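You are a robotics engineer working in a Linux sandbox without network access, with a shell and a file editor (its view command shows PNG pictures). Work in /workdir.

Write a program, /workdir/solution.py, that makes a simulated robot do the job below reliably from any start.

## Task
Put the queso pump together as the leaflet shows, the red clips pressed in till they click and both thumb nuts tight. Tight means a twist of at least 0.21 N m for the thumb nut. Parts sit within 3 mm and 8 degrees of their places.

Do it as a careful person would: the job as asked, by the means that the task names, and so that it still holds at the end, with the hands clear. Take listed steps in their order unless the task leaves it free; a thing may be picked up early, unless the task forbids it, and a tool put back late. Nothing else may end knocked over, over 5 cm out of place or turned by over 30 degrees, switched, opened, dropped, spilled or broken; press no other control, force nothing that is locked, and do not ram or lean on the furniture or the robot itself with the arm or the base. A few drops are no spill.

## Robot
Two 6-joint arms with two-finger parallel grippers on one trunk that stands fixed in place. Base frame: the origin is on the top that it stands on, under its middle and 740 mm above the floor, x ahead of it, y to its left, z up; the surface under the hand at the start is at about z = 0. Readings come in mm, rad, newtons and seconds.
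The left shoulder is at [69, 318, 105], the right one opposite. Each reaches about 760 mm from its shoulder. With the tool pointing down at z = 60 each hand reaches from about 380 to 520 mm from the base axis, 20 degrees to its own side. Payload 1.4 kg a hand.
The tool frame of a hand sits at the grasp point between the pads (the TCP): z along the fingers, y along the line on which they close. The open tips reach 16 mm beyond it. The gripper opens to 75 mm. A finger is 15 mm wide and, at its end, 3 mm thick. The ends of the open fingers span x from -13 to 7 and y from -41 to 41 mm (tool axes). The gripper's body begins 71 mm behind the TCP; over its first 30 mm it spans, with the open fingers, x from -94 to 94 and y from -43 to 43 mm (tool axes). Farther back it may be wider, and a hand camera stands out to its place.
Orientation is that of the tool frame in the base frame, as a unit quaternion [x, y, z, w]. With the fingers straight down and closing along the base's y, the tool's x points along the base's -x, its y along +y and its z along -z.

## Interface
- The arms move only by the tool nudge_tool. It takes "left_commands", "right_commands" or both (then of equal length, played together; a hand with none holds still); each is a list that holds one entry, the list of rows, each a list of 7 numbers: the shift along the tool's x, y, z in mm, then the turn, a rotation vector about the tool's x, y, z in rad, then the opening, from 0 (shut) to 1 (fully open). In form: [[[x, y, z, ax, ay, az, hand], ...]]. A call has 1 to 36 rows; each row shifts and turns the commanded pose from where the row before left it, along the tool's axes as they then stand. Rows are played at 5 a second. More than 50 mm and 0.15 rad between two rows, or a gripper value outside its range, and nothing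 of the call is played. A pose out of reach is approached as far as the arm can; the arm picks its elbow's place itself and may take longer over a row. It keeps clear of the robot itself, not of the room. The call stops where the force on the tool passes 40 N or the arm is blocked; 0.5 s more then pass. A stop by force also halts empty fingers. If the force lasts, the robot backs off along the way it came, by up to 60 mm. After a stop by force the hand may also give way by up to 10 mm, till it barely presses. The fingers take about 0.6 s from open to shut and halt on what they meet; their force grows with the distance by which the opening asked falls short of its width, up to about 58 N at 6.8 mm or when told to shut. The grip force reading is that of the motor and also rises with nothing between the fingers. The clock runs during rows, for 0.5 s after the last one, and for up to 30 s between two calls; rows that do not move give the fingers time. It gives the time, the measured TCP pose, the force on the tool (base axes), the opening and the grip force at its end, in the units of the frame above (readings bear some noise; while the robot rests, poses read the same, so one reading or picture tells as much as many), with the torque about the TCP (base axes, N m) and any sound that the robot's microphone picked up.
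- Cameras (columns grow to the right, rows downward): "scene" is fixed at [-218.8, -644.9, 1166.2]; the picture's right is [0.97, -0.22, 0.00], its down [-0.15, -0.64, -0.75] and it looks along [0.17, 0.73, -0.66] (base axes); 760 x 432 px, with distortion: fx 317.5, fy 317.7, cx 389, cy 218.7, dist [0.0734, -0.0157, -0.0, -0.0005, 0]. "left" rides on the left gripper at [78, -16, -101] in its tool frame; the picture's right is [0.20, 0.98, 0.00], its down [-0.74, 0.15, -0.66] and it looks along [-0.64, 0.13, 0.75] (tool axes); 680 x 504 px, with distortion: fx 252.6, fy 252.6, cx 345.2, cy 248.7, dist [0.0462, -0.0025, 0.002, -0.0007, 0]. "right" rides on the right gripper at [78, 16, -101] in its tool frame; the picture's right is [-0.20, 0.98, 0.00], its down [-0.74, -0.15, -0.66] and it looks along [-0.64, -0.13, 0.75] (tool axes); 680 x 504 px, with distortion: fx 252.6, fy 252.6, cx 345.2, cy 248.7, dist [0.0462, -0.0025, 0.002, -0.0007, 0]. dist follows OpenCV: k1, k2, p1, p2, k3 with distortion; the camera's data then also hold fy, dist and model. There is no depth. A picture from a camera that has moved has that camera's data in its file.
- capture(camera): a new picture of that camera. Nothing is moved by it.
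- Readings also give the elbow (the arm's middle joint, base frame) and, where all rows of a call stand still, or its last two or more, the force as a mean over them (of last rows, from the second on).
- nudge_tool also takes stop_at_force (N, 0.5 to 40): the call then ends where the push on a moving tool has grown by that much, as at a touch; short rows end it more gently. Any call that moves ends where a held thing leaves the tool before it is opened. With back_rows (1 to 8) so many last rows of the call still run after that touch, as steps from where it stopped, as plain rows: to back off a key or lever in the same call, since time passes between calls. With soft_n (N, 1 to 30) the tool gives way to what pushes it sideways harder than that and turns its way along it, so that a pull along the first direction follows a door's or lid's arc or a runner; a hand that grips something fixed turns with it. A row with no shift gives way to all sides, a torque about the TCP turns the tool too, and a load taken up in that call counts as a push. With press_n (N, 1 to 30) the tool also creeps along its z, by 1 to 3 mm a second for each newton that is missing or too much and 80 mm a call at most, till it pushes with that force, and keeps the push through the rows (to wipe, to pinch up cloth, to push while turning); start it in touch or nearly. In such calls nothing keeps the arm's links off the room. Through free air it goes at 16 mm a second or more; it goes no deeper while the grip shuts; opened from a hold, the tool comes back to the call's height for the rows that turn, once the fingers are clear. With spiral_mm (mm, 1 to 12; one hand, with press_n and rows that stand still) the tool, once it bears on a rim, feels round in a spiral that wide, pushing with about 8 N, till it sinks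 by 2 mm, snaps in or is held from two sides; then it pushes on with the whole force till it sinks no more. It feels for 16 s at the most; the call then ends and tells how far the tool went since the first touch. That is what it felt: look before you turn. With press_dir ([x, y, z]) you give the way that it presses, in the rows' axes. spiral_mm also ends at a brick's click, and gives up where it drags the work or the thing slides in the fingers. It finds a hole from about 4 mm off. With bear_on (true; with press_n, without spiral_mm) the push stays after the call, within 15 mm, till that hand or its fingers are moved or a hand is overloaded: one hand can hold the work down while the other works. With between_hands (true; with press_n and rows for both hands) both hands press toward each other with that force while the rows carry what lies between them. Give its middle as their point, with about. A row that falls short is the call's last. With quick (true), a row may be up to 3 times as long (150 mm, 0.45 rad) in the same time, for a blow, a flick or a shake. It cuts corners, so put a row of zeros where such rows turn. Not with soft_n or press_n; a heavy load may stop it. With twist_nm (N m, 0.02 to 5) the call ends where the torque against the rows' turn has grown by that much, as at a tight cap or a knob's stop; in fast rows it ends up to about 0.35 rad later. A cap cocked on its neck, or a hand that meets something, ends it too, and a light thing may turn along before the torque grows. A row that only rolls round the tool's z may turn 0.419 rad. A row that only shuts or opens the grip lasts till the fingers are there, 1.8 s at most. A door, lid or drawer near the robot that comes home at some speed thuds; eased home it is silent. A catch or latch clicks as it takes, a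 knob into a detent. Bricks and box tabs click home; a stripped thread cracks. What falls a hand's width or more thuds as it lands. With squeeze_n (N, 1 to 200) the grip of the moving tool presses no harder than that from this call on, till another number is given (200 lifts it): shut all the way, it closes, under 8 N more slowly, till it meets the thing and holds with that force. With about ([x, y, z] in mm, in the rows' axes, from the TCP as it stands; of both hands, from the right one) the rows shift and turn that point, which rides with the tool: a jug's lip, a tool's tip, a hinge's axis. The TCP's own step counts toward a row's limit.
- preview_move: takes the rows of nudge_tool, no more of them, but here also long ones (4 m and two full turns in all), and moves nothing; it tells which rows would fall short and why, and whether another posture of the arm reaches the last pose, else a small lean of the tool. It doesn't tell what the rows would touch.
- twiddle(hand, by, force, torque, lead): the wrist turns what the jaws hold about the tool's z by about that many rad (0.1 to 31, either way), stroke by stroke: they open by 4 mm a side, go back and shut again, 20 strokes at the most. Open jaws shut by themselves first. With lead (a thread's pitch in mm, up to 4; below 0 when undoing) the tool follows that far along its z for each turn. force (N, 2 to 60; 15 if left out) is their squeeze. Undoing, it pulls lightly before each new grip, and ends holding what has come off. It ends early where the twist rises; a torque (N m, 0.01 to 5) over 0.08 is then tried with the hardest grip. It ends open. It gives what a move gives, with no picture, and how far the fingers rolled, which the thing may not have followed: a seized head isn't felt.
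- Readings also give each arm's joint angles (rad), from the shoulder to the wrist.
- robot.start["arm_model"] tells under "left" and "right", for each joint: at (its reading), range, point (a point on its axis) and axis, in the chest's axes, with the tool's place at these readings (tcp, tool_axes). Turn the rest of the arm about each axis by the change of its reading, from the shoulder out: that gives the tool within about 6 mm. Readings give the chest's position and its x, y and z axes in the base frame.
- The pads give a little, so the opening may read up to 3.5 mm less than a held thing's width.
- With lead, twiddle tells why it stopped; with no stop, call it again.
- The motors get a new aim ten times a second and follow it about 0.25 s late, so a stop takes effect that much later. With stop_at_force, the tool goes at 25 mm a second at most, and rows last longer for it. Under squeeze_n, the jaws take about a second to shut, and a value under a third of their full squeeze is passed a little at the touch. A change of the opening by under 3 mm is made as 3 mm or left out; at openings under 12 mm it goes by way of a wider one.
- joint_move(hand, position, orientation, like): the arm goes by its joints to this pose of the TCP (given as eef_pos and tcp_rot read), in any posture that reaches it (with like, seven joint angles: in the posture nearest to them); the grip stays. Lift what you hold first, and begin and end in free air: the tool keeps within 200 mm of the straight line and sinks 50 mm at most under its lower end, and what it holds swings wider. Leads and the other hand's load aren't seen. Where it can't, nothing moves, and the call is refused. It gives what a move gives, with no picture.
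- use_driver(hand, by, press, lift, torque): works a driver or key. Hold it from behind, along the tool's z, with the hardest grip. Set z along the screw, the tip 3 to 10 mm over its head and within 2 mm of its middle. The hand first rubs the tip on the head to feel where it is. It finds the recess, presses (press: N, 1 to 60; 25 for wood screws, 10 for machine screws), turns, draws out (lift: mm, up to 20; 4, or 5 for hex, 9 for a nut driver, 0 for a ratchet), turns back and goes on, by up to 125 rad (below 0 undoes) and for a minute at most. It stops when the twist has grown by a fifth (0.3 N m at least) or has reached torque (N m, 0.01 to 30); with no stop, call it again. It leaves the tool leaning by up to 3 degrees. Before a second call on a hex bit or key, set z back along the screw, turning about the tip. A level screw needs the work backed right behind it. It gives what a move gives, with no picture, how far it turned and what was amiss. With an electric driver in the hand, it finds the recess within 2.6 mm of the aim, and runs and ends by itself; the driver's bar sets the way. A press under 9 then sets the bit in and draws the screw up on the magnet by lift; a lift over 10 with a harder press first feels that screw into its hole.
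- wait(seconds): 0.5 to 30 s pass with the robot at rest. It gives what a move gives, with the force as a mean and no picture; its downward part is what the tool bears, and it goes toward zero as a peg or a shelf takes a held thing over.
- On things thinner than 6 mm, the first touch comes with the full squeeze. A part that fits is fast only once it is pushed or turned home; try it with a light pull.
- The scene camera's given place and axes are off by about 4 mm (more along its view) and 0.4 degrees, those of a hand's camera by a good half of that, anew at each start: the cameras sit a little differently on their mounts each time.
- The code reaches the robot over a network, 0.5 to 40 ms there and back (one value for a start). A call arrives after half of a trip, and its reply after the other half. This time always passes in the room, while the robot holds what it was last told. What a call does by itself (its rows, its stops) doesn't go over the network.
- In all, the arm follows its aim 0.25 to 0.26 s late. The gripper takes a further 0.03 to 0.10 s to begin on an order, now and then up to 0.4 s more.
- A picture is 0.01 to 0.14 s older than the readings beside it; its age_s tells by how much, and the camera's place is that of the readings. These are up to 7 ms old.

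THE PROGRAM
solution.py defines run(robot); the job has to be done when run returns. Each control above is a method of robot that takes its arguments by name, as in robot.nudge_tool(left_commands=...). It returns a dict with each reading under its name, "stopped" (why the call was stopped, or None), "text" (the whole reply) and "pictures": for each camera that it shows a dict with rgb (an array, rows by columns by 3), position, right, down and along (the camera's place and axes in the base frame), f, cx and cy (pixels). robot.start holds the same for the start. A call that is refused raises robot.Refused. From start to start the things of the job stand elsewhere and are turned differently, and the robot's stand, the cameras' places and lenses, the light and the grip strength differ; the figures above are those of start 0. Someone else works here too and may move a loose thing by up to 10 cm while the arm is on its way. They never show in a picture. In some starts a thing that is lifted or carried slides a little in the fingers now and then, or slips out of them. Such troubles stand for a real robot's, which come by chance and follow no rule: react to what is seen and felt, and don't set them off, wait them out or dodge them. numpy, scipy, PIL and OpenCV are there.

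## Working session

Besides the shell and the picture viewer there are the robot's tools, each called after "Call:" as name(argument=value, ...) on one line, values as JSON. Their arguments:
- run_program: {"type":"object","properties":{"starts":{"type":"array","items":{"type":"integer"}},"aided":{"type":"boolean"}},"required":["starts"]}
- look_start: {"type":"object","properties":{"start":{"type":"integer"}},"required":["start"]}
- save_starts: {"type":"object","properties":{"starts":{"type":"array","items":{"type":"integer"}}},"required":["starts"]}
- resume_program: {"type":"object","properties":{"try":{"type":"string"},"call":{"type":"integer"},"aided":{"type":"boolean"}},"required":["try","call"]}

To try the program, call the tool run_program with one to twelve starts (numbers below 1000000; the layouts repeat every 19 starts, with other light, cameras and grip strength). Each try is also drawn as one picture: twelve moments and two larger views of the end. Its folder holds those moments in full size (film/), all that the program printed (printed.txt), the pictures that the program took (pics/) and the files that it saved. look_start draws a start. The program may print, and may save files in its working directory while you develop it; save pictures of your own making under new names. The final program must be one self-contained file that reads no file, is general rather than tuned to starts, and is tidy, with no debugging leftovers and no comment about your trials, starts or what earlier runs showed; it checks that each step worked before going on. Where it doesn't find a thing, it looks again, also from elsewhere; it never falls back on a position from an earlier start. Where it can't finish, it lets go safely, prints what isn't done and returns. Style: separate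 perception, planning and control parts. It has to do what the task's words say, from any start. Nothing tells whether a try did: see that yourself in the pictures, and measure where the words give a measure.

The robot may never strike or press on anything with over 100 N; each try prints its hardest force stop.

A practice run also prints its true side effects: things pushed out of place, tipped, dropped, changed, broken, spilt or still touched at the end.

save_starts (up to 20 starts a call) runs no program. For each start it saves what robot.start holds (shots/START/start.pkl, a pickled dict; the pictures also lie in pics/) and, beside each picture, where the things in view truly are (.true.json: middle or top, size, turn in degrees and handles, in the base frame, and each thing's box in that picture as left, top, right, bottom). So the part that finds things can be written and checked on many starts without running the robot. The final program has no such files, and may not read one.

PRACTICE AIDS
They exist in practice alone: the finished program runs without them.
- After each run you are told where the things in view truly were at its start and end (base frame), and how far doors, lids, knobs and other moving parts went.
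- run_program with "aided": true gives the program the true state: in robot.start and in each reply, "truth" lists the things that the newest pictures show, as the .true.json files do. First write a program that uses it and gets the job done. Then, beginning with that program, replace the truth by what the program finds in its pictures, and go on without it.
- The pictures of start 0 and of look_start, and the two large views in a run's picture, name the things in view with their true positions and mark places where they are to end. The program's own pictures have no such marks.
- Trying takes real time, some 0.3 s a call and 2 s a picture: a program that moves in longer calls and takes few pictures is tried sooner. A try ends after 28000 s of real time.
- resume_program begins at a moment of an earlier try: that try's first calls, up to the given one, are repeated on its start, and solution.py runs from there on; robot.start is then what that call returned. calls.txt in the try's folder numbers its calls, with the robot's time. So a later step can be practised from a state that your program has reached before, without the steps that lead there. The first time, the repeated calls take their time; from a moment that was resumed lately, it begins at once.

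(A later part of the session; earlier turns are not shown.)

```bash
cd /workdir; cat src/55_grasping.py src/58_views.py src/70_control.py
```

```text
# ----------------------------------------------------------------------------------------------
# Planning: grasps, and places to put a part down and take it anew
# ----------------------------------------------------------------------------------------------

@dataclass
class Reach:
    """An arm at a part: the part's pose, the grasp, and how far the fingers may open there."""
    cost: float
    side: str = None
    pose: np.ndarray = None
    grasp: Grasp = None
    opening: float = None
    seat: int = None
    lift: float = 0.0                # how far above its place the part has to be let go

    @property
    def tool(self):
        return self.pose @ self.grasp.pose


class Reaches:
    """What it costs one arm to have a part in each of some poses with each of some grasps."""

    FITS = ((14, 4, 2.0, 0.0), (12, 3, 0.8, 0.5), (7, 2, 0.8, 1.2), (5, 1, 0.3, 3.0))   # slack, gap beside and below, cost

    def __init__(self, navigator, kind, poses, grasps, rise, slant=6 * DEG, mounting=False):
        """The arm must also get higher by rise; the fingers' line may leave the level by slant."""
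        self.side, self.grasps = navigator.model.side, grasps
        self.poses = poses[:, None] @ kind.symmetries
        tools = self.poses[:, :, None] @ np.array([grasp.pose for grasp in grasps])
        lean, tip = np.pi - tilt_of(tools), np.arcsin(np.abs(tools[..., 2, 1]).clip(0, 1))
        upright = self.poses[..., None, 2, 2] > (0.9 if mounting and not kind.reversible else -2)
        index = np.nonzero((lean < 62 * DEG) & (tip < slant) & upright)
        tools = tools[index]
        postures = np.array([navigator.model.solve(shift(up * way_up(tools)) @ tools) for up in (0, rise / 2, rise)])
        costs = (np.array([grasp.cost + mounting * grasp.mounting_cost for grasp in grasps])[index[2]]
                 + (lean[index] / (24 * DEG if mounting else 45 * DEG)) ** 3 + (tip[index] / (20 * DEG)) ** 2
                 + 0.04 / np.maximum(navigator.model.room(postures).min(0), 0.03))
        self.index, self.postures = index, postures[-1]
        widths = np.array([grasp.width for grasp in grasps])[index[2]]
        waiting = navigator.in_reach(postures).all(0)
        self.costs, self.openings = np.full(lean.shape, np.inf), np.zeros(lean.shape)
        for slack, beside, below, cost in self.FITS:
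            for width in np.unique(widths[waiting]):
                free = waiting & (widths == width)
                for height in postures[:2]:
                    free[free] = navigator.free(height[free], width + slack, beside, below)
                waiting &= ~free
                found = tuple(axis[free] for axis in index)
                self.costs[found], self.openings[found] = costs[free] + cost, width + slack

    def by_pose(self, onward):
        """For each pose the least cost, given what each grasp costs from there on."""
        return (self.costs.min(1) + onward).min(1, initial=np.inf)

    def by_grasp(self, onward):
        """For each grasp the least cost, given what each pose costs from there on."""
        return (self.costs.min(1) + np.reshape(onward, (-1, 1))).min(0, initial=np.inf)

    def cheapest(self, onward=0.0, arm=None, count=25):
        """The cheapest reaches; onward is added to the table of costs, as is the arm's way there."""
        costs = self.costs + onward
        if arm and arm.side == self.side:
            costs = costs + np.minimum(self.ways(arm.aim), 0.4)
        elif arm:
            costs = costs + 0.8
        order = np.argsort(costs, axis=None)[:count]
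        return [Reach(costs[index], self.side, self.poses[index[:2]], self.grasps[index[2]], self.openings[index], index[0])
                for index in zip(*np.unravel_index(order, costs.shape)) if np.isfinite(costs[index])]

    def ways(self, joints):
        ways = np.zeros(self.costs.shape)
        ways[self.index] = 1.5 * np.nan_to_num(np.abs(self.postures - joints).max(1))
        return ways


class Planner:
    """Finds the cheapest chain of grasps that brings a part of one kind to an open seat."""

    REGRASP = 3.0
    GOOD_ENOUGH = 6.0
    LIFTS = (0.0, 2.0, 4.5)

    def __init__(self, site, navigators, kind):
        self.site, self.navigators, self.kind = site, navigators, kind
        self.open_seats = site.open_seats(kind)

    def at_seats(self, side, grasps, lift=0.0):
        seats = shift(lift * Z) @ np.array([self.site.seat(self.kind, index) for index in self.open_seats])
        return Reaches(self.navigators[side], self.kind, seats, grasps, self.kind.entry + 10 - lift, mounting=True)

    def at_stops(self, side, grasps, lift=0.0):
        return Reaches(self.navigators[side], self.kind, shift(lift * Z) @ self.stops, grasps, 25)

    def spots(self):
        """Roomy places on the board, spread over what the arms reach with ease."""
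        centre = place_of(self.site.board)[:2]
        places = Grid(centre - (260, 320), centre + (60, 320), 10.0).places.reshape(-1, 2)
        terrain = next(iter(self.navigators.values())).terrain
        room = np.zeros(len(places))
        for radius in range(25, 110, 15):
            room[terrain.height_near(places, radius) < BOARD_TOP + 3] = radius
        room[self.site.inside_board(places) < 45] = 0
        radii = np.array([norm(places - navigator.model.foot[:2, 3], axis=1) for navigator in self.navigators.values()])
        spots = []
        for wanted in [*np.abs(radii - 260), *np.abs(radii - 340), *np.abs(radii - 300), radii.max(0), radii.max(0)]:
            worth = np.where(room >= 40, room - 0.4 * wanted, -np.inf)
            if np.isfinite(worth.max()):
                spots.append(places[worth.argmax()])
                room[norm(places - spots[-1], axis=1) < 70] = 0
        return spots

    @cached_property
    def stops(self):
        """The poses in which the part may be put down on its way."""
        turns = self.kind.lying(30 * DEG)
        poses = np.vstack([self.kind.laid(turns, spot, BOARD_TOP) for spot in self.spots()] + [np.zeros((0, 4, 4))])
        terrain = next(iter(self.navigators.values())).terrain
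        return poses[terrain.clears(apply(poses, self.kind.skin), 8, -2)]

    @cached_property
    def mounting(self):
        """For each arm, what it costs to put the part in with each grasp."""
        return {side: self.at_seats(side, self.kind.grasps).by_grasp(0) for side in self.navigators}

    @cached_property
    def by_stops(self):
        """The cost still to come at each stop, and with each grasp of each arm."""
        tables = {side: self.at_stops(side, self.kind.grasps) for side in self.navigators}
        holding = dict(self.mounting)
        for _ in range(4):
            lying = self.REGRASP + np.min([tables[side].by_pose(holding[side]) for side in tables], axis=0)
            holding = {side: np.minimum(holding[side], tables[side].by_grasp(lying)) for side in tables}
        return lying, holding

    def picks(self, pose, sides, working):
        """The best ways to take the part where it lies."""
        tables = [Reaches(self.navigators[side], self.kind, self.kind.tidied(pose)[None], self.kind.grasps, 25, 40 * DEG)
                  for side in sides or self.navigators]
        reaches = [reach for table in tables for reach in table.cheapest(self.mounting[table.side], working)]
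        if not any(reach.cost < self.GOOD_ENOUGH for reach in reaches) and len(self.stops):
            reaches = [reach for table in tables for reach in table.cheapest(self.by_stops[1][table.side], working)]
        return reaches

    def places(self, arm, grasp, to_seat=True):
        """Where best to take the part that an arm holds: to a seat, or to a stop."""
        def lowered(reaches, lift, seats):
            return [replace(reach, cost=reach.cost + lift / 2, pose=shift(-lift * Z) @ reach.pose,
                            seat=seats and seats[reach.seat], lift=lift) for reach in reaches]

        reaches = []
        for lift in self.LIFTS if to_seat else ():
            reaches += lowered(self.at_seats(arm.side, [grasp], lift).cheapest(), lift, self.open_seats)
        if not any(reach.cost < self.GOOD_ENOUGH for reach in reaches) and len(self.stops):
            onward = np.minimum(self.by_stops[0], 50)[:, None, None]
            for lift in self.LIFTS:
                reaches += lowered(self.at_stops(arm.side, [grasp], lift).cheapest(onward), lift, None)
        return sorted(reaches, key=lambda reach: reach.cost)

    def stroke(self, seat, working):
        """The best stroke for a nut: an arm, its opening, and the tool's poses in clockwise order."""
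        best, grasps = (np.inf,), [grasp for grasp in self.kind.grasps if not grasp.cost]
        for side, navigator in self.navigators.items():
            table = Reaches(navigator, self.kind, (seat @ shift(2 * Z))[None], grasps, 24, mounting=True)
            count = len(self.kind.symmetries)
            for length in range(2, count // 2 + 2):
                runs = (np.arange(count)[:, None] - np.arange(length)) % count
                costs = table.costs[0, runs].max(1) + 24 / (length - 1) + 0.5 * (side != working.side)
                first, which = np.unravel_index(costs.argmin(), costs.shape)
                if costs[first, which] < best[0]:
                    best = (costs[first, which], side, table.openings[0, runs[first], which].min(),
                            table.poses[0, runs[first]] @ grasps[which].pose)
        if len(best) == 1:
            raise Setback('no hand can turn it')
        return best[1:]
# ----------------------------------------------------------------------------------------------
# Planning: views
# ----------------------------------------------------------------------------------------------

def fan_of_views(navigator, board):
    """Postures in which a camera sweeps the board, once rolled to each side."""
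    foot = navigator.model.foot
    low, high = np.clip(np.arctan2(board[1, 3] + np.array([-330, 330]) - foot[1, 3], 130), -65 * DEG, 65 * DEG)
    swings = np.linspace(high, low, int(np.ceil((high - low) / (33 * DEG))) + 1)
    sweeps = [turn(Z, swings[::way]) @ shift((240, 0, 200)) @ turn(Y, -14 * DEG) @ turn(Z, way * np.pi / 2) @ DOWN
              for way in (1, -1)]
    return usable(navigator, foot @ np.vstack(sweeps))


def usable(navigator, tools):
    postures = navigator.model.solve(tools)
    postures = postures[navigator.in_reach(postures, 0.08)]
    return postures[navigator.free(postures, FULL_OPENING, navigator.TRANSIT + 4)]


def views_of(navigator, target, distances=(190, 250)):
    """Postures from which the camera has a point in the clear part of its picture."""
    turns = [turn(Z, around(12)) @ turn(Y, pitch * DEG) @ turn(X, roll * DEG) @ DOWN
             for pitch in (-35, -20, -5, 10, 25) for roll in (-25, 0, 25)]
    sights = place_of(navigator.model.mount) + np.outer(distances, apply(turn(Y, -15 * DEG), Z))
    return usable(navigator, (shift(target) @ np.vstack(turns)[:, None] @ shift(-sights)).reshape(-1, 4, 4))


def varied(postures, known, count):
    """Postures that differ as much as can be from the known ones and each other, as a short tour."""
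    chosen, tour = list(known), [known[-1]]
    for _ in range(min(count, len(postures))):
        gaps = [norm((postures - other) * (1, 1, 1, 1, 1, 0.35), axis=1) for other in chosen]
        chosen.append(postures[np.min(gaps, 0).argmax()])
    waiting = chosen[len(known):]
    while waiting:
        tour.append(waiting.pop(np.argmin([np.abs(other - tour[-1]).max() for other in waiting])))
    return tour[1:]


def next_view(navigator, here, points, screens, eyes=()):
    """A posture near the present one that shows the points, from a side that the eyes lack."""
    model, target = navigator.model, points.mean(0)
    postures = views_of(navigator, target, (150, 190, 240, 320))
    toward = place_of(model.tool(postures) @ model.camera) - target
    costs = 0.5 * np.abs(postures - here).max(1) + norm(toward, axis=1) / 150 + 2 * np.maximum(0.8 - unit(toward)[:, 2], 0)
    for eye in eyes:
        costs += 5 * np.maximum(0.6 - norm(unit(toward) - unit(eye - target), axis=1), 0)
    best = (np.inf, None)
    for index in np.argsort(costs)[:60]:
        if costs[index] < best[0]:
            hidden = 1 - Picture.imagined(model, postures[index]).shows(points, screens).mean()
            best = min(best, (costs[index] + 5 * hidden, postures[index]), key=lambda pair: pair[0])
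    return best
# ----------------------------------------------------------------------------------------------
# Control
# ----------------------------------------------------------------------------------------------

class Arm:
    """Drives one arm along true joint angles, making up for its errors and its friction."""

    LAG = np.array([4.0, 8.5, 8.0, 9.5, 9.0, 7.5]) * 1e-3      # behind the command, from friction
    DRAG = np.array([0, 0, 0, 0.09, 0.09, 0.09])               # s that the wrist trails the rest
    ROW_TIME, MOST_ROWS = 0.2, 36

    def __init__(self, robot, side):
        self.robot, self.side = robot, side
        start = robot.start
        tool = shift(start[side + '_eef_pos'])
        tool[:3, :3] = Rotation.from_quat(start[side + '_tcp_rot']).as_matrix()
        picture = Picture(start['pictures'][side])
        self.model = ArmModel(side, start['arm_model'][side]['range'], inverse(tool) @ picture.pose, picture)
        self.opening, self.sounds = FULL_OPENING, ''
        self.read(start)
        self.trust_reading()

    def read(self, reply):
        """Takes the motors' angles from a reply, sharpened by the finer reading of the TCP."""
        angles = np.array(reply[self.side + '_joint angles'])[READ_JOINTS]
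        angles = (angles - UPRIGHT_READING) * MIRROR[self.side]
        miss = reply[self.side + '_eef_pos'] - FOOT[self.side] - place_of(link_frames(angles)[6])
        rates = jacobian(angles)[3:]
        self.motors = angles + np.linalg.solve(rates.T @ rates + 170 ** 2 * np.eye(6), rates.T @ miss)
        self.width = reply[self.side + '_gripper_width']
        self.force = np.array(reply[self.side + '_wrist_force'])
        self.torque = np.array(reply[self.side + '_torque'])
        self.sounds += str(reply.get('heard', ''))
        self.reply = reply

    def trust_reading(self):
        """Takes the arm to be commanded to where it is."""
        self.command = self.motors.copy()
        self.aim, self.aimed_heading = self.joints, np.zeros(6)

    def trust_command(self):
        """Works out anew what the command aims at, after the model has changed."""
        motors = self.command - self.LAG * self.aimed_heading
        self.aim = motors + self.model.slip(motors, self.aimed_heading)

    @property
    def heading(self):
        return np.clip((self.command - self.motors) / self.LAG, -1, 1)

    @property
    def joints(self):
        return self.motors + self.model.slip(self.motors, self.heading)

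    @property
    def tool(self):
        return self.model.tool(self.joints)

    def picture(self):
        shot = self.robot.capture(camera=self.side)['pictures'][self.side]
        return Picture(shot, self.model, self.motors, self.heading, self.width)

    def send(self, rows, **options):
        self.read(self.robot.nudge_tool(**{self.side + '_commands': [rows]}, **options))
        return self.reply['stopped'] or ('fell short' if 'out of reach' in self.reply['text'] else None)

    def rows_to(self, commands):
        """The rows that take the commanded pose through these postures."""
        tools = link_frames(np.vstack([self.command, commands]))[6]
        rows = []
        for step in inverse(tools[:-1]) @ tools[1:]:
            count = int(max(norm(place_of(step)) / 49, norm(turn_of(step)) / 0.148)) + 1
            part = turn_of(step) / count
            for index in range(count):
                by = apply(turn(part, -index), place_of(step) / count)
                rows.append([*map(float, by), *map(float, part), self.opening / FULL_OPENING])
        return rows

    def commands_for(self, postures):
        """Motor commands that bring the true angles through postures, one in each row's time."""
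        steps = np.diff(np.vstack([self.aim, postures]), axis=0)
        headings = []
        for step in steps:
            self.aimed_heading = np.clip(self.aimed_heading + step / 0.003, -1, 1)
            headings.append(self.aimed_heading)
        self.aim, headings = postures[-1], np.array(headings)
        commands = postures - self.model.slip(postures - self.model.errors[:6], headings) + self.LAG * headings
        return commands + self.DRAG * np.vstack([steps[1:], np.zeros(6)]) / self.ROW_TIME

    def play(self, postures, rest=0):
        """Goes through postures, one to a row, then rests for some rows."""
        commands = self.commands_for(np.array(postures))
        commands = np.vstack([commands] + [commands[-1]] * rest)
        rows = self.rows_to(np.clip(commands, self.model.low + 0.004, self.model.high - 0.004))
        self.command = np.clip(commands[-1], self.model.low + 0.004, self.model.high - 0.004)
        for first in range(0, len(rows), self.MOST_ROWS):
            trouble = self.send(rows[first:first + self.MOST_ROWS])
            if trouble:
                self.find_command()
                raise Setback(f'the {self.side} arm was stopped: {trouble}')

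    def follow(self, path, speed=1.0, rest=0):
        """Goes along a path, easing in and out; speed is a share of the greatest."""
        path = between(np.vstack([self.aim, path]), 0.03)
        if len(path) > 1:
            tools = link_frames(path)[6]
            steps = inverse(tools[:-1]) @ tools[1:]
            rows = np.max([norm(place_of(steps), axis=1) / 42, norm(turn_of(steps), axis=1) / 0.125,
                           np.abs(np.diff(path, axis=0)).max(1) / 0.17], axis=0) / speed
            lengths = np.r_[0, np.cumsum(rows)]
            count = np.arange(1, int(lengths[-1]) + 4)
            paces = np.minimum(np.minimum(count, count[::-1]) / 3, 1)
            path = along(path, lengths, np.cumsum(paces) / paces.sum() * lengths[-1])
        self.play(path, rest=rest)

    def may_reach(self, tool):
        """Whether the robot lets the hand come down on a pose that lies near its own body."""
        postures = self.model.solve(shift(np.outer((25, 12, -1), way_up(tool))) @ tool)
        if min(norm((place_of(tool) - foot)[:2]) for foot in (*FOOT.values(), np.zeros(3))) > 230:
            return True
        aloft = np.array([postures[0, 0], -0.2, 0.3, 1.2, 0, 0])
        path = between(np.vstack([self.aim, (self.aim[0], *aloft[1:]), aloft, self.model.raised(postures[0], 60), postures]), 0.6)
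        tools = link_frames(np.vstack([self.command, path[1:] - self.model.errors[:6]]))[6]
        opening = self.width / FULL_OPENING
        rows = [[*map(float, place_of(step)), *map(float, turn_of(step)), min(opening, 0.6)] for step in inverse(tools[:-1]) @ tools[1:]]
        text = self.robot.preview_move(**{self.side + '_commands': [rows[-self.MOST_ROWS:]]})['text']
        return not any(f'row {len(rows) - back}:' in text for back in range(3))

    def find_command(self):
        """After a stop the command is unknown: rises a little and sets it anew."""
        rise = link_frames(self.motors)[6][2, :3] * 6
        self.send([[*map(float, rise), 0, 0, 0, self.opening / FULL_OPENING]] * 3)
        self.anchor()

    def anchor(self):
        """Commands the arm to where it is read to be."""
        here = self.motors
        tool = shift(FOOT[self.side]) @ link_frames(here)[6]
        try:
            self.read(self.robot.joint_move(
                hand=self.side, position=place_of(tool).tolist(),
                orientation=Rotation.from_matrix(tool[:3, :3]).as_quat().tolist(),
                like=[float(angle) for angle in self.reply[self.side + '_joint angles']]))
        except self.robot.Refused:
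            pass
        self.trust_reading()
        self.command = here

    def grip(self, opening, squeeze=None):
        """Opens the fingers to a width or, with a squeeze in N, shuts them on what lies between."""
        self.opening = float(np.clip(opening, 0, FULL_OPENING))
        self.send(self.rows_to([self.command] * 2), **({'squeeze_n': squeeze} if squeeze else {}))
```

```bash
cd /workdir; cat src/75_touch.py src/80_crew.py src/82_finding.py
```

```text
# ----------------------------------------------------------------------------------------------
# Control: the last millimetres
# ----------------------------------------------------------------------------------------------

def line_of(arm, tool, direction, heights):
    """The postures that have the tool at some heights above a pose."""
    postures = arm.model.solve(shift(np.outer(heights, direction)) @ tool)
    if (arm.model.room(postures) <= 0).any():
        raise Setback(f'a pose is out of the {arm.side} arm\'s reach')
    return postures


def land(arm, tool, height):
    """Comes down on a pose from a height, again if it is missed; gives the miss that is left."""
    trim = np.zeros(6)
    for start in (height, 12, 12):
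        postures = line_of(arm, tool, way_up(tool), np.linspace(start, 0, 5))
        arm.follow(postures[:1] + trim, 0.3)
        arm.follow(postures + trim, 0.11, rest=1)
        miss = apply(arm.tool, FINGERTIP) - apply(tool, FINGERTIP)
        if norm(miss[:2]) < 2.2 and abs(miss[2]) < 1.2:
            break
        trim += np.clip(postures[-1] - arm.joints, -0.012, 0.012)
    return miss


class RunUp:
    """Comes down on a pose the same way each time, so that friction leaves the same miss.

    Every joint is given a way of its own to go, also those that the descent hardly needs.
    """

    LEAST = np.array([0.014, 0.012, 0.012, 0.025, 0.03, 0.03])
    SPEED = 0.06

    def __init__(self, arm, tool, direction):
        self.arm, self.direction, self.trim = arm, direction, np.zeros(6)
        at, below = line_of(arm, tool, direction, (0, -6))
        self.offset = np.copysign(np.maximum(np.abs(at - below) * 14 / 6, self.LEAST), at - below)

    def start(self, tool):
        posture = line_of(self.arm, tool, self.direction, [0])[0] + self.trim + self.offset
        return np.clip(posture, self.arm.model.low + self.arm.model.errors[:6], self.arm.model.high + self.arm.model.errors[:6])

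    def to(self, tool, beyond=0.0):
        """Stops at the pose, and learns from the miss, or goes on through it."""
        postures = line_of(self.arm, tool, self.direction, np.linspace(0, -beyond, 4))
        self.arm.follow([self.start(tool)], 0.25)
        self.arm.follow(postures + self.trim, self.SPEED, rest=2)
        if not beyond:
            self.trim += postures[0] - self.arm.joints

    def down(self, tool, depth, speed=0.12):
        """Goes on from where it is to a depth below the pose."""
        reached = (place_of(tool) - place_of(self.arm.model.tool(self.arm.aim - self.trim))) @ self.direction
        self.arm.follow(line_of(self.arm, tool, self.direction, -np.linspace(reached, depth, 6)) + self.trim, speed, rest=1)

    def wiggle(self, radius):
        """Circles once round the present aim, so that a part which bears on a rim can slip in."""
        centre = self.arm.aim
        angles = np.linspace(0, 3 * np.pi, 19)[1:]
        circle = lifted(ring(1, angles), 0) * radius * np.minimum(1, np.minimum(angles, angles[-1] - angles) / 1.5)[:, None]
        self.arm.play(centre + circle @ np.linalg.inv(jacobian(centre))[:, 3:].T, rest=1)


def strain_for(arm, force, point):
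    """How much farther the joints must be commanded for the hand to push with a force at a point."""
    lever = point - place_of(arm.tool)
    return jacobian(arm.joints).T @ np.r_[np.cross(lever, force), force] / 1000 / STIFFNESS


def press(arm, direction, point, most):
    """Pushes ever harder at a point till a click is heard, and eases off; tells whether it was."""
    rest, start = arm.aim, place_of(arm.tool)
    for force in np.arange(6, most + 1, 4):
        if has_clicked(arm) or (place_of(arm.tool) - start) @ direction > 9:
            break
        arm.follow([rest + strain_for(arm, force * direction, point)], 0.1, rest=1)
    arm.follow([rest], 0.2)
    return has_clicked(arm)


def has_clicked(arm):
    return 'snap' in arm.sounds or 'click' in arm.sounds


class Screwing:
    """Turns a nut stroke by stroke.  While it runs, the fingers slip before its thread can strip."""

    RUNNING_SQUEEZE = 28.0
    MET, TIGHT = 0.19, 0.48           # twists in N m as they read, with the wrist's friction

    def __init__(self, arm, tools, opening, axis):
        self.arm, self.opening, self.axis = arm, opening, axis
        self.postures = arm.model.solve(tools)
        self.sunk = arm.model.solve(shift(np.outer(np.linspace(0, -2, len(tools)), axis[:3, 2])) @ tools)
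        self.span = np.abs(turn_of(tools[1:] @ inverse(tools[:-1])) @ axis[:3, 2]).sum()

    @property
    def twist(self):
        """With which the hand turns the nut clockwise."""
        lever = (place_of(self.arm.tool) - place_of(self.axis)) / 1000
        return (self.arm.torque + np.cross(lever, self.arm.force)) @ self.axis[:3, 2]

    def take(self, squeeze):
        self.arm.grip(0, squeeze)
        if not 24 < self.arm.width < 33:
            raise Setback(f'the fingers shut to {self.arm.width:.0f} mm beside the nut')

    def go_back(self):
        self.arm.grip(self.opening)
        self.arm.follow(self.postures[::-1], 1.15)

    def run_down(self, turns):
        """Turns the nut till it bears on something; tells whether it does."""
        for _ in range(int(turns * 2 * np.pi / self.span) + 1):
            self.take(self.RUNNING_SQUEEZE)
            self.arm.follow(self.sunk, 1.15)
            met = self.twist > self.MET
            self.go_back()
            if met:
                return True
        return False

    def tighten(self):
        """Goes on in short steps with the hardest grip; tells whether the twist got high enough."""
        self.take(200)
        lengths, twists = np.linspace(0, self.span, len(self.postures)), [0]
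        for angle in np.arange(0.03, min(self.span, 0.8), 0.03):
            self.arm.play(along(self.postures, lengths, [angle]), rest=1)
            twists.append(self.twist)
            if min(twists[-2:]) > self.TIGHT - 0.12 and twists[-1] > self.TIGHT:
                break
        self.arm.grip(self.opening)
        self.arm.follow(self.postures[:1], 0.6)
        return max(twists) > self.TIGHT
# ----------------------------------------------------------------------------------------------
# Control: both arms at the site
# ----------------------------------------------------------------------------------------------

@dataclass
class Held:
    """A part in a hand."""
    arm: Arm
    kind: Kind
    grasp: Grasp

    @property
    def pose(self):
        return self.arm.tool @ inverse(self.grasp.pose)

    @property
    def load(self):
        return apply(inverse(self.grasp.pose), self.kind.skin)


class Crew:
    """The two arms at the site: one works while the other waits out of the way."""

    PARKED = {'left': np.array([0.7, -0.55, 0.55, 1.1, 0, 0]), 'right': np.array([-0.7, -0.55, 0.55, 1.1, 0, 0])}

    def __init__(self, robot, site):
        self.site = site
        self.arms = {side: Arm(robot, side) for side in FOOT}
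        self.ready = []              # the arms that are calibrated
        self.working = None
        self.held = None

    def navigator(self, arm, without=None):
        """For an arm once it has its turn."""
        others = [(other.model, self.PARKED[other.side] if other is self.working else other.aim)
                  for other in self.arms.values() if other is not arm]
        return Navigator(arm.model, Terrain(self.site, others, without))

    def planner(self, kind, without=None):
        return Planner(self.site, {arm.side: self.navigator(arm, without) for arm in self.ready}, kind)

    def park(self):
        if self.working:
            self.go(self.working, self.PARKED[self.working.side], FULL_OPENING)
            self.working = None

    def rise(self, arm, opening=0.0):
        """Lifts a hand till it has room to travel, even with its fingers so far open."""
        path = self.navigator(arm).ascent(arm.aim, max(opening, arm.width), self.held and self.held.load)
        if len(path) > 1:
            arm.follow(path, 0.35)

    def go(self, arm, posture, opening=None, rest=0):
        """Takes an arm to a posture, round all that is in the way."""
        if arm is not self.working:
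            self.park()
            self.working = arm
        self.rise(arm, opening or 0.0)
        route = self.navigator(arm).route(arm.aim, posture, opening or arm.width, self.held and self.held.load)
        arm.opening = opening or arm.opening
        arm.follow(route, 0.8 if self.held else 1.0, rest)

    def pictures_from(self, arm, postures):
        pictures = []
        for posture in postures:
            try:
                self.go(arm, posture, None if self.held else FULL_OPENING, rest=2)
                pictures.append(arm.picture())
            except Setback as setback:
                print(setback)
        return pictures

    def look_at(self, points, eyes=(), without=None):
        """A picture of some points, by the working arm unless the other sees them much better."""
        screens, views = self.site.screens(points.mean(0), without), []
        for arm in [self.held.arm] if self.held else self.ready:
            cost, posture = next_view(self.navigator(arm), arm.aim, points, screens, eyes)
            views.append((cost + 1.5 * (arm is not self.working), arm, posture))
        cost, arm, posture = min(views, key=lambda view: view[0])
        return self.pictures_from(arm, [posture]) if np.isfinite(cost) else []

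    def look_around(self, points, count, without=None, known=()):
        """Pictures of some points from several sides."""
        pictures = []
        for _ in range(count):
            pictures += self.look_at(points, [picture.eye for picture in [*known, *pictures]], without)
        return pictures
# ----------------------------------------------------------------------------------------------
# Job: finding things
# ----------------------------------------------------------------------------------------------

def find_board(robot):
    """The board's rough pose, from the scene camera."""
    board = search_board([Picture(robot.start['pictures']['scene'])])
    if board is None:
        board = search_board([Picture(robot.capture(camera='scene')['pictures']['scene'])])
    if board is None:
        raise Setback('the board is not in view')
    return board


def survey(crew):
    """Finds the housing and the parts, and calibrates the arms that are near them."""
    site, pictures, middle = crew.site, [], crew.site.board[1, 3]
    for side in sorted(FOOT, key=lambda side: abs(FOOT[side][1] - middle)):
        if not crew.ready or abs(FOOT[side][1] - middle) < 480:
            pictures += calibrate(crew, crew.arms[side])
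    site.heaps, site.surveyed = find_cloth(pictures, site), True
    mosaic = Mosaic(pictures, site, site.area)
    for kind in (TUBE, COVER, RETAINER, ROTOR, BUSH, CLIP, NUT, ROLLER):
        search_parts(kind, len(kind.seats), mosaic, site)
    return pictures


def calibrate(crew, arm):
    """Takes pictures of the board and the housing with one arm, and fits that arm's errors."""
    site, calibration, first = crew.site, Calibration(arm.model), not crew.ready
    crew.park()
    crew.rise(arm)
    arm.anchor()
    navigator = crew.navigator(arm)
    pictures = crew.pictures_from(arm, fan_of_views(navigator, site.board))
    picture, fit = search_housing(pictures, site.board)
    for spot in apply(site.board, [(-130, 0, 80), (-130, -170, 80), (-130, 170, 80)]):
        if not fit:
            pictures += crew.pictures_from(arm, varied(views_of(navigator, spot, (280, 340)), [arm.aim], 3))
            picture, fit = search_housing(pictures[-3:], site.board)
    if not fit:
        raise Setback('the housing is not in view')
    if first:
        site.housing = shift((*place_of(fit.pose)[:2], BOARD_TOP)) @ turn(Z, yaw_of(fit.pose))
    calibration.landmark(HOUSING, site.housing, (0.03, 0.03, *LEVEL[2:]) if first else FIXED)
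    calibration.add(HOUSING, picture, fit)
    calibration.solve()
    calibration.use_housing(pictures)
    views = views_of(navigator, apply(calibration.poses[HOUSING], RACE_TOP * Z))
    pictures += crew.pictures_from(arm, varied(views, [arm.aim], 9))
    calibration.use_housing(pictures)
    site.housing = calibration.poses[HOUSING]
    if first:
        site.board = search_board(pictures)
        if site.board is None:
            raise Setback('the board is not in view')
        site.board = fit_edges(BOARD, site.board, pictures, LEVEL, (8, 6, 4, 3, 2), site.furniture).pose
        overhangs = site.inside_board(apply(site.housing, HOUSING.corners)).min() < -20
        calibration.spreads[HOUSING] = (0.03, 0.03, 0.2, 30, 30, 3) if overhangs else LEVEL
    calibration.landmark(BOARD, site.board, LEVEL if first else FIXED)
    for _ in range(3):
        calibration.use_board(pictures, site.furniture)
    site.housing, site.board = calibration.poses[HOUSING], calibration.poses[BOARD]
    arm.trust_command()
    crew.ready.append(arm)
    return pictures


def find_housing_again(crew):
    """Looks from high up for the housing, which has been moved."""
    site, arm = crew.site, crew.working
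    site.surveyed, pictures = False, []
    try:
        for distances in ((250, 300), (300, 360)):
            views = views_of(crew.navigator(arm), apply(site.housing, RACE_TOP * Z), distances)
            pictures += crew.pictures_from(arm, varied(views, [arm.aim], 3))
            _, fit = search_housing(pictures, site.board)
            if fit:
                level = shift((*place_of(fit.pose)[:2], site.housing[2, 3])) @ turn(Z, yaw_of(fit.pose))
                return site.move_housing(fit_edges(HOUSING, level, pictures, (0.01, 0.01, 0.2, 30, 30, 1)).pose)
    finally:
        site.surveyed = True
    raise Setback('the housing is not in view')


def hunt(crew, kind, last_seen, pictures):
    """Looks for a missing part: near where it was last seen, then all over the place."""
    site = crew.site
    places = Grid(*site.area, 20.0).places.reshape(-1, 2)
    places = np.c_[places, site.surface(places) + 10]
    places = places[crew.navigator(crew.working).terrain.height_near(places, 5) < places[:, 2] + 40]
    worth = 1.0 * (np.min([norm(places - FOOT[arm.side], axis=1) for arm in crew.ready], 0) < 580)
    if last_seen is not None:
        worth *= 0.05 + np.exp(-0.5 * (norm(places[:, :2] - last_seen[:2], axis=1) / 80) ** 2)
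    neighbours = norm(places[:, None, :2] - places[:, :2], axis=2) < 60

    def count_in(new):
        for picture in new:
            worth[picture.shows(places, site.furniture) & (norm(places - picture.eye, axis=1) < 400)] *= 0.4

    count_in(pictures)
    for _ in range(8):
        for _ in range(3):
            near = neighbours[(neighbours @ worth).argmax()]
            new = crew.look_at(places[near & (worth >= np.median(worth[near]))], [picture.eye for picture in pictures[-2:]])
            pictures = pictures + new
            worth[near] *= 0.6
            count_in(new)
        search_parts(kind, 1, Mosaic(pictures, site, site.area), site)
        if site.loose(kind):
            return
    raise Lost(f'the {kind.name} is nowhere in view')
```

```bash
cd /workdir; cat src/85_handling.py src/90_job.py; cat dev/hook.py dev/watch.py dev/h_job.py dev/ck.py dev/ov.py
```

```text
# ----------------------------------------------------------------------------------------------
# Job: taking a part, putting it down, putting it in
# ----------------------------------------------------------------------------------------------

class Handling:
    """Does things with parts, and keeps the site's record of them true."""

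    HOVER = 3.5
    HARDEST = 200

    def __init__(self, crew):
        self.crew, self.site = crew, crew.site
        self.last_seen = None        # where a part was when it went missing

    def choose(self, parts, sides=None):
        """The part that is easiest to take and put in, and the reach for it."""
        crew, choices = self.crew, []
        for part in parts:
            for reach in crew.planner(part.kind, part).picks(part.pose, sides, crew.working):
                misses = sum(norm(turn_of(inverse(tool) @ reach.tool)) < 25 * DEG for tool in part.misses)
                choices.append((reach.cost + misses, part, reach))
        for _, part, reach in sorted(choices, key=lambda choice: choice[0]):
            if crew.arms[reach.side].may_reach(reach.tool):
                return part, reach
        raise Setback('no grasp reaches it')

    def look_again(self, part, pictures):
        if not follow_part(part, pictures, self.site):
            self.site.parts.remove(part)
            self.last_seen = part.middle
            raise Setback('it is not where it was')

    def pick(self, kind):
        """Takes a loose part, after a close look at it."""
        crew, site = self.crew, self.site
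        part, reach = self.choose(site.loose(kind))
        arm, pictures = crew.arms[reach.side], []
        if not kind.rests_flat(part.pose):
            pictures = crew.look_around(apply(part.pose, kind.skin[::5]), 2, part)
        for _ in range(3):
            planned = reach.tool
            crew.go(arm, crew.navigator(arm).above(planned, 45), reach.opening, rest=2)
            pictures.append(arm.picture())
            self.look_again(part, pictures)
            _, reach = self.choose([part], [arm.side])
            if norm(step_between(planned, reach.tool, FINGERTIP) * (60, 60, 60, 1, 1, 1)) < 16:
                break
        part.misses += (reach.tool,)
        arm.opening = reach.opening
        miss = land(arm, reach.tool, 25)
        if norm(miss) > 5:
            raise Setback(f'the fingers stop {norm(miss):.0f} mm from their place')
        arm.grip(0, kind.squeeze)
        width = arm.width
        if not -5.5 < width - reach.grasp.width < 3:
            arm.grip(max(reach.opening, width + 6))
            raise Setback(f'the fingers shut to {width:.0f} mm instead of {reach.grasp.width:.0f}')
        site.parts.remove(part)
        crew.held = Held(arm, kind, first_held(reach, kind, arm.picture()))
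        crew.rise(arm)

    def check_grasp(self):
        """Looks at the part in the hand, which may have slid; gives the picture."""
        held = self.crew.held
        picture = held.arm.picture()
        grasp = follow_held(held.kind, held.grasp, picture)
        if grasp is None:
            raise Setback('it does not show between the fingers')
        held.grasp = grasp
        return picture

    def deliver(self, to_seat=True):
        """Takes the held part to its seat, or puts it down to be taken anew."""
        held = self.crew.held
        if to_seat:
            self.check_grasp()
        reaches = self.crew.planner(held.kind).places(held.arm, held.grasp, to_seat)
        reach = next((reach for reach in reaches if held.arm.may_reach(reach.tool)), None)
        if reach is None:
            raise Setback('there is no place to take it to')
        if reach.seat is None:
            self.put_down(reach)
        else:
            self.put_in(reach)

    def let_go(self, opening):
        held = self.crew.held
        part = Part(held.kind, held.pose)
        held.arm.grip(max(opening, held.arm.width + 6))
        self.crew.held = None
        self.site.parts.append(part)
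        self.crew.rise(held.arm)
        return part

    def put_down(self, reach):
        crew, held = self.crew, self.crew.held
        crew.go(held.arm, crew.navigator(held.arm).above(reach.tool, 20), rest=2)
        held.grasp = follow_held(held.kind, held.grasp, held.arm.picture()) or held.grasp
        tool = shift((reach.lift - 0.5) * Z) @ reach.pose @ held.grasp.pose
        held.arm.follow(line_of(held.arm, tool, Z, (15, 10, 5, 0)), 0.1, rest=1)
        self.let_go(reach.opening).pose = reach.pose

    def line_up(self, reach):
        """Brings the held part exactly over its seat; gives the run-up and the tool's pose there."""
        crew, site, held = self.crew, self.site, self.crew.held
        kind, arm = held.kind, held.arm
        up = site.housing[:3, 2]
        raised = shift((kind.entry + self.HOVER) * up)
        tool = raised @ reach.tool
        run_up = RunUp(arm, tool, up)
        crew.go(arm, run_up.start(tool))
        for _ in range(5):
            run_up.to(tool)
            picture = self.check_grasp()
            in_hand = [(kind.body, held.pose)]
            back = register(picture, site, in_hand)
            if kind is ROLLER:
                follow_rotor([picture], site, in_hand)
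            wanted = kind.nearest_alike(raised @ back @ site.seat(kind, reach.seat), held.pose)
            tool = wanted @ held.grasp.pose
            miss = step_between(wanted, held.pose, kind.lowest(wanted))
            if norm(miss[3:]) > 15:
                raise Setback('its seat is not where it was')
            if norm(miss[3:5]) < 0.6 and norm(miss[:3]) * kind.body.radius < 1.0 and abs(miss[5]) < 1.5:
                break
        return run_up, tool

    def put_in(self, reach):
        """Lowers the held part onto its seat, feeling how far it goes, and lets go of it."""
        held = self.crew.held
        kind, arm = held.kind, held.arm
        run_up, tool = self.line_up(reach)
        way = kind.entry - (THREAD if kind is NUT else reach.lift)

        def sunk():
            return (place_of(tool) - place_of(arm.tool)) @ run_up.direction - self.HOVER

        def ease_in(depth):
            for radius in (3, 5, 7):
                if sunk() < depth:
                    run_up.wiggle(radius)
            if sunk() < depth:
                raise Setback(f'it sticks {way - sunk():.0f} mm above its seat')

        arm.sounds = ''
        run_up.to(tool, self.HOVER + 8)
        ease_in(3.5)
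        run_up.down(tool, self.HOVER + way + 2)
        ease_in(way - 2.5)
        if kind is CLIP:
            arm.grip(0, self.HARDEST)
            if not press(arm, -run_up.direction, apply(held.pose, kind.body.middle), 42):
                raise Setback('it does not click')
        self.check_seat(self.let_go(reach.opening), reach.seat, THREAD * (kind is NUT))

    def check_seat(self, part, index, height=0.0):
        """Looks from two sides whether a part sits in its seat, or at a height over it."""
        site, kind = self.site, part.kind
        part.pose, part.seat = kind.nearest_alike(site.seat(kind, index) @ shift(height * Z), part.pose), index
        skin = apply(part.pose, kind.skin)
        top = skin[skin[:, 2] > part.middle[2]]
        pictures = self.crew.look_around(top[::1 + len(top) // 30], 2, part)
        for picture in pictures:
            register(picture, site)
        site.parts.remove(part)
        fit = fit_at_seat(kind, part.pose, pictures, site)
        miss = step_between(part.pose, fit.pose, kind.body.middle)
        if fit.support < 0.4:
            self.last_seen = part.middle
            raise Setback('it does not show in its seat')
        if norm(miss[3:5]) > 2.8 or miss[5] > 3.5 or norm(miss[:2]) > 6 * DEG:
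            site.parts.append(Part(kind, fit.pose))
            raise Setback(f'it lies {norm(miss[3:]):.1f} mm and {norm(miss[:2]) / DEG:.0f} degrees from its seat')
        site.parts.append(Part(kind, moved(part.pose, miss * (0, 0, 1, 1, 1, 0), place_of(part.pose)), index))

    def screw_down(self, nut):
        """Runs a nut down its stud and tightens it."""
        crew, site = self.crew, self.site
        side, opening, tools = crew.planner(NUT, nut).stroke(site.seat(NUT, nut.seat), crew.working)
        arm, planned = crew.arms[side], site.housing
        crew.go(arm, crew.navigator(arm).above(tools[0], 30), opening, rest=2)
        change = register(arm.picture(), site) @ site.housing @ inverse(planned)
        if norm(step_between(np.eye(4), change, nut.middle)[3:]) > 8:
            raise Setback('its stud is not where it was')
        land(arm, change @ tools[0], 22)
        screwing = Screwing(arm, change @ tools, opening, site.seat(NUT, nut.seat))
        if not screwing.run_down(THREAD / PITCH + 3):
            raise Setback('it turns without going down')
        if not screwing.tighten():
            raise Setback('it does not get tight')
        crew.rise(arm)
        self.check_seat(nut, nut.seat)
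        site.parts[-1].tight = True
# ----------------------------------------------------------------------------------------------
# Job: the leaflet's steps
# ----------------------------------------------------------------------------------------------

class Job:
    """Goes through the steps in their order, and tries a step again after a setback."""

    ATTEMPTS = 14

    def __init__(self, crew):
        self.crew, self.site, self.handling = crew, crew.site, Handling(crew)
        self.pictures = []           # those that may still show a part which is yet to be found

    def assemble(self):
        for kind in STEPS:
            while self.left_to_do(kind):
                self.advance(kind)

    def left_to_do(self, kind):
        slack = [part for part in self.site.parts if part.kind is NUT is kind and part.seat is not None and not part.tight]
        return len(self.site.open_seats(kind)) * (1 + (kind is NUT)) + len(slack)

    def advance(self, kind):
        """Gets one more part into its seat, or one more nut tight."""
        before, mishaps, astray = self.left_to_do(kind), 0, False
        for _ in range(self.ATTEMPTS):
            try:
                if astray:
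                    astray = False
                    find_housing_again(self.crew)
                self.work_on(kind, mishaps)
            except Setback as setback:
                print(f'{kind.name}: {setback}')
                astray = isinstance(setback, Astray)
                self.regain()
            if self.left_to_do(kind) < before:
                return
            mishaps = mishaps + 1 if self.crew.held else 0
        raise Lost(f'the {kind.name} could not be put in')

    def work_on(self, kind, mishaps):
        """Takes the next step with a kind of part; after three mishaps it is put down and taken anew."""
        for part in self.site.parts:
            if part.kind is NUT and part.seat is not None and not part.tight:
                return self.handling.screw_down(part)
        if not self.crew.held:
            if not self.site.loose(kind):
                last_seen, self.handling.last_seen = self.handling.last_seen, None
                hunt(self.crew, kind, last_seen, self.pictures if last_seen is None else [])
            self.handling.pick(kind)
        self.handling.deliver(to_seat=mishaps < 3)

    def regain(self):
        """Gets the hand clear after a setback, and notes where a part has slipped out of it."""
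        crew, held = self.crew, self.crew.held
        try:
            if held:
                held.arm.grip(0, held.kind.squeeze)
            if held and held.arm.width < min(held.grasp.width - 7, 8):
                self.handling.last_seen, crew.held = place_of(held.pose), None
            if crew.working:
                crew.rise(crew.working)
        except Setback as setback:
            print(setback)

    def withdraw(self):
        """Puts down what is still held, and takes the hands away."""
        try:
            if self.crew.held:
                self.handling.deliver(to_seat=False)
            self.crew.park()
        except Setback as setback:
            print(setback)

    def report(self):
        undone = [kind.name for kind in STEPS if self.left_to_do(kind)]
        print('not done: ' + ', '.join(undone) if undone else 'done: the pump is together and both nuts are tight')


def run(robot):
    try:
        job = Job(Crew(robot, Site(find_board(robot))))
    except Setback as setback:
        return print(f'nothing is done: {setback}')
    try:
        job.pictures = survey(job.crew)
        job.assemble()
    except (Setback, Lost) as trouble:
        print(trouble)
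    job.withdraw()
    job.report()
"""development: logging, overlays and checkpoints around the program whose globals are G"""
import sys,os,pickle,time,traceback,io,json
import numpy as np,cv2
from rec import Rec
from mont import gam,up,flip
np.set_printoptions(precision=2,suppress=True,linewidth=200)
class Dev:
    def __init__(s,G,robot,record=False):
        s.G=G; s.robot=Rec(robot,record); s.out=sys.stdout; s.log=open('log.txt','w',buffering=1); s.n=0; s.t0=time.time(); s.notes=[]; s.job=None
        os.makedirs('ov',exist_ok=True)
        def pr(*a):
            m=' '.join(map(str,a)); s.notes.append(f'[{s.robot.n}] '+m); s.say('!!',m)
        G['print']=pr
        s.patch()
    def say(s,*a): print(f'[{s.robot.n} {s.robot.time:.0f}s]',*a,file=s.log)
    def overlay(s,tag,pic,items,margin=25):
        im=gam(np.ascontiguousarray(pic.rgb[:,:,::-1]),.7); U=[pic.edges_of(b,T)[1] for b,T in items]; A=np.vstack(U[:1]+[np.zeros((0,2))])
        if not len(A): A=np.array([[0,0],pic.size])
        c=(A.min(0)+A.max(0))/2; h=(A.max(0)-A.min(0)).max()/2+margin; lo=np.maximum(c-h,0).astype(int); hi=(c+h).astype(int); im=im[lo[1]:hi[1],lo[0]:hi[0]]
        f=400/max(im.shape[:2]); im=up(im,f)
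        for u,col in zip(U,((0,255,0),(255,0,255),(0,255,255),(255,255,0))):
            for a,b in (u-lo+.5)*f-.5: cv2.circle(im,(int(a*16),int(b*16)),11,col,-1,cv2.LINE_AA,4)
        im=flip(im); s.n+=1; cv2.putText(im,f'{s.n} {tag}',(4,14),0,.5,(0,255,255)); cv2.imwrite(f'ov/{s.n:03d}.jpg',im); return f'ov{s.n}'
    def wrap(s,name,after,owner=None):
        fn=getattr(s.G[owner],name) if owner else s.G[name]
        def w(*a,**k):
            r=fn(*a,**k)
            try: after(r,*a,**k)
            except Exception: s.say('hook error',traceback.format_exc())
            return r
        setattr(s.G[owner],name,w) if owner else s.G.__setitem__(name,w)
    def patch(s):
        G=s.G; g=type('g',(),G); DEG=G['DEG']
        def st(a,b,p): 
            d=G['step_between'](a,b,p); return f'{d[3:].round(1)} {(d[:3]/DEG).round(1)}deg'
        s.st=st
        s.wrap('fit_edges',lambda r,*a,**k: s.__dict__.setdefault('fits',[]).append(r) or s.fits.__delitem__(slice(0,-12)))
        sup=lambda n=1:' '.join(f'{f.support:.2f}/{f.length:.0f}' for f in s.fits[-n:])
        s.sup=sup
        exec(open('/workdir/dev/watch.py').read(),dict(G,G=G,s=s,st=st,sup=sup))
    # checkpoints
    def named(s):
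        G=s.G; d={k:v for k,v in G.items() if isinstance(v,(G['Kind'],G['Body']))}
        d.update({k+'.body':v.body for k,v in list(d.items()) if isinstance(v,G['Kind'])}); d['robot']=s.robot
        d.update({'class '+k:v for k,v in G.items() if isinstance(v,type) and v.__module__==G['Kind'].__module__}); return d
    def save(s,obj,tag):
        ids={id(v):k for k,v in s.named().items()}
        class Pk(pickle.Pickler):
            def persistent_id(p,o): return ids.get(id(o))
            def reducer_override(p,o):
                if type(o).__name__=='Job' and tag!='survey': return (_new,(type(o),),dict(o.__dict__,pictures=[]))
                if type(o).__name__ in CL and not isinstance(o,type): return (_new,(type(o),),o.__dict__)
                return NotImplemented
        CL={k[6:] for k in s.named() if k.startswith('class ')}
        with open(f'ck_{s.robot.n:04d}_{tag}.pkl','wb') as f: Pk(f).dump(obj)
    def load(s,path):
        names=s.named()
        class Un(pickle.Unpickler):
            def persistent_load(p,k): return names[k]
        s.robot.n=int(os.path.basename(path).split('_')[1])
        return Un(open(path,'rb')).load()
    def guard(s,fn):
        try: fn()
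        except Exception: s.notes.append(' '.join(traceback.format_exc().split('\n')[-5:])[-300:]); s.say(traceback.format_exc())
        print(f'sim {s.robot.time:.0f}s real {time.time()-s.t0:.0f}s cpu {time.process_time():.0f}s calls {s.robot.n}; '+' | '.join(s.notes)[:700],file=s.out)
def _new(c): return c.__new__(c)
# what the development hook logs
def name(k): return k.name
def on_follow_part(r,part,pictures,site): s.say(' follow_part',part.kind.name,r,sup(2),part.middle.round(1),f'tilt {tilt_of(part.pose)/DEG:.0f}',s.overlay('part',pictures[-1],[(part.kind.body,part.pose)]))
s.wrap('follow_part',on_follow_part)
def on_first(r,reach,kind,pic): s.say(' first_held',sup(),st(inverse(reach.grasp.pose),inverse(r.pose),kind.body.middle),f'w {pic.opening:.1f}',s.overlay('first',pic,[(kind.body,pic.tool@inverse(r.pose))]))
s.wrap('first_held',on_first)
def on_held(r,kind,grasp,pic): s.say(' follow_held',sup(2),r and st(inverse(grasp.pose),inverse(r.pose),kind.body.middle),f'w {pic.opening:.1f}',s.overlay('held',pic,[(kind.body,pic.tool@inverse((r or grasp).pose)),(HOUSING,s.job.site.housing)],45))
s.wrap('follow_held',on_held)
s.wrap('follow_housing',lambda r,pic,site,held=(): s.say('  housing',sup(),st(site.housing,r,70*Z)))
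s.wrap('land',lambda r,*a: s.say(' land miss',r.round(1)))
def on_seat(r,kind,seat,pictures,site): s.say(' at seat',kind.name,sup(),st(seat,r.pose,kind.body.middle),[s.overlay('seat',p,[(kind.body,r.pose)]) for p in pictures])
s.wrap('fit_at_seat',on_seat)
def reach_text(r): return f'{r.side} cost {r.cost:.1f} seat {r.seat} w {r.grasp.width:.0f}/{r.opening:.0f} at {place_of(r.tool).round()} lean {180-tilt_of(r.tool)/DEG:.0f}'
s.wrap('choose',lambda r,*a: s.say('choose',r[0].kind.name,reach_text(r[1])),'Handling')
s.wrap('places',lambda r,*a: s.say('places',len(r),r and reach_text(r[0])),'Planner')
def on_run(r,self,tool,*a,**k): s.say('  run',a,'tip miss',st(tool,self.arm.tool,FINGERTIP),'F',self.arm.force)
for n in ('to','down'): s.wrap(n,on_run,'RunUp')
s.wrap('wiggle',lambda r,self,*a: s.say('  wiggle',a,place_of(self.arm.tool).round(1),'F',self.arm.force),'RunUp')
def on_send(r,self,rows,**k):
    extra={a:b for a,b in self.reply.items() if 'sound' in a or 'hear' in a}
    if r or extra: s.say('  reply',r,extra)
s.wrap('send',on_send,'Arm')
s.wrap('advance',lambda r,self,kind: (s.say('DONE',kind.name),s.save(self,kind.name)),'Job')
s.wrap('pick',lambda r,self,kind: s.save(s.job,'picked_'+kind.name),'Handling')
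s.wrap('__init__',lambda r,self,*a: setattr(s,'job',self),'Job')
def on_survey(r,crew):
    s.job.pictures=r; s.save(s.job,'survey'); site=crew.site
    s.say('housing',place_of(site.housing).round(1),f'{yaw_of(site.housing)/DEG:.1f}','parts',[(p.kind.name,p.middle.round().tolist()) for p in site.parts])
s.wrap('survey',on_survey)
s.wrap('to',lambda r,self,tool,beyond=0: beyond or s.say('   joints',(1e3*(self.arm.joints-self.arm.aim)).round(1),'lag',(1e3*(self.arm.command-self.arm.motors)).round(1),'off',(1e3*self.offset).round()),'RunUp')
s.wrap('fit_at_seat',lambda r,kind,seat,pictures,site: s.save((kind,seat,pictures,site),'seat_'+kind.name))
s.wrap('take',lambda r,self,*a: None,'Screwing')
gb=Screwing.go_back
def go_back(self): s.say(f'  twist {self.twist:.2f} span {self.span/DEG:.0f}'); gb(self)
Screwing.go_back=go_back
s.wrap('tighten',lambda r,self: s.say('  tighten',r),'Screwing')
s.wrap('press',lambda r,arm,*a: s.say('  press',r))
import sys; sys.path.insert(0,'/workdir/dev')
import hook
real_run=run
def run(robot):
    dev=hook.Dev(globals(),robot); dev.guard(lambda: real_run(dev.robot))
import sys; sys.path.insert(0,'/workdir/dev')
import pump as P; from pump import *; import pickle,glob,time,hook,os
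from mont import mont,up,gam,flip
from data import draw
np.set_printoptions(precision=2,suppress=True,linewidth=190)
class R:
    n=0
    class Refused(Exception): pass
    def preview_move(s,**k): return {'text':''}
def load(path):
    d=hook.Dev.__new__(hook.Dev); d.G=vars(P); d.robot=R(); return d.load(path if os.path.exists(path) else sorted(glob.glob('/workdir/runs/'+path))[0])
def files(pat): return sorted(glob.glob('/workdir/runs/'+pat))
def short(f): return f.split('/')[-2][:3]+'s'+f.split('/')[-2].split('start')[1]+':'+f.split('_')[-3 if 'seat' in f or 'picked' in f else -2]
def st(a,b,p): d=step_between(a,b,p); return f'{d[3:].round(1)} {(d[:3]/DEG).round(1)}'
import sys,glob,cv2; sys.path.insert(0,'/workdir/dev')
from mont import mont
d=glob.glob('/workdir/runs/'+sys.argv[1])[0]
ims=[cv2.imread(f'{d}/ov/{int(i):03d}.jpg') for i in sys.argv[2:]]
mont(ims,min(4,len(ims)) if len(ims)!=6 else 3)
```

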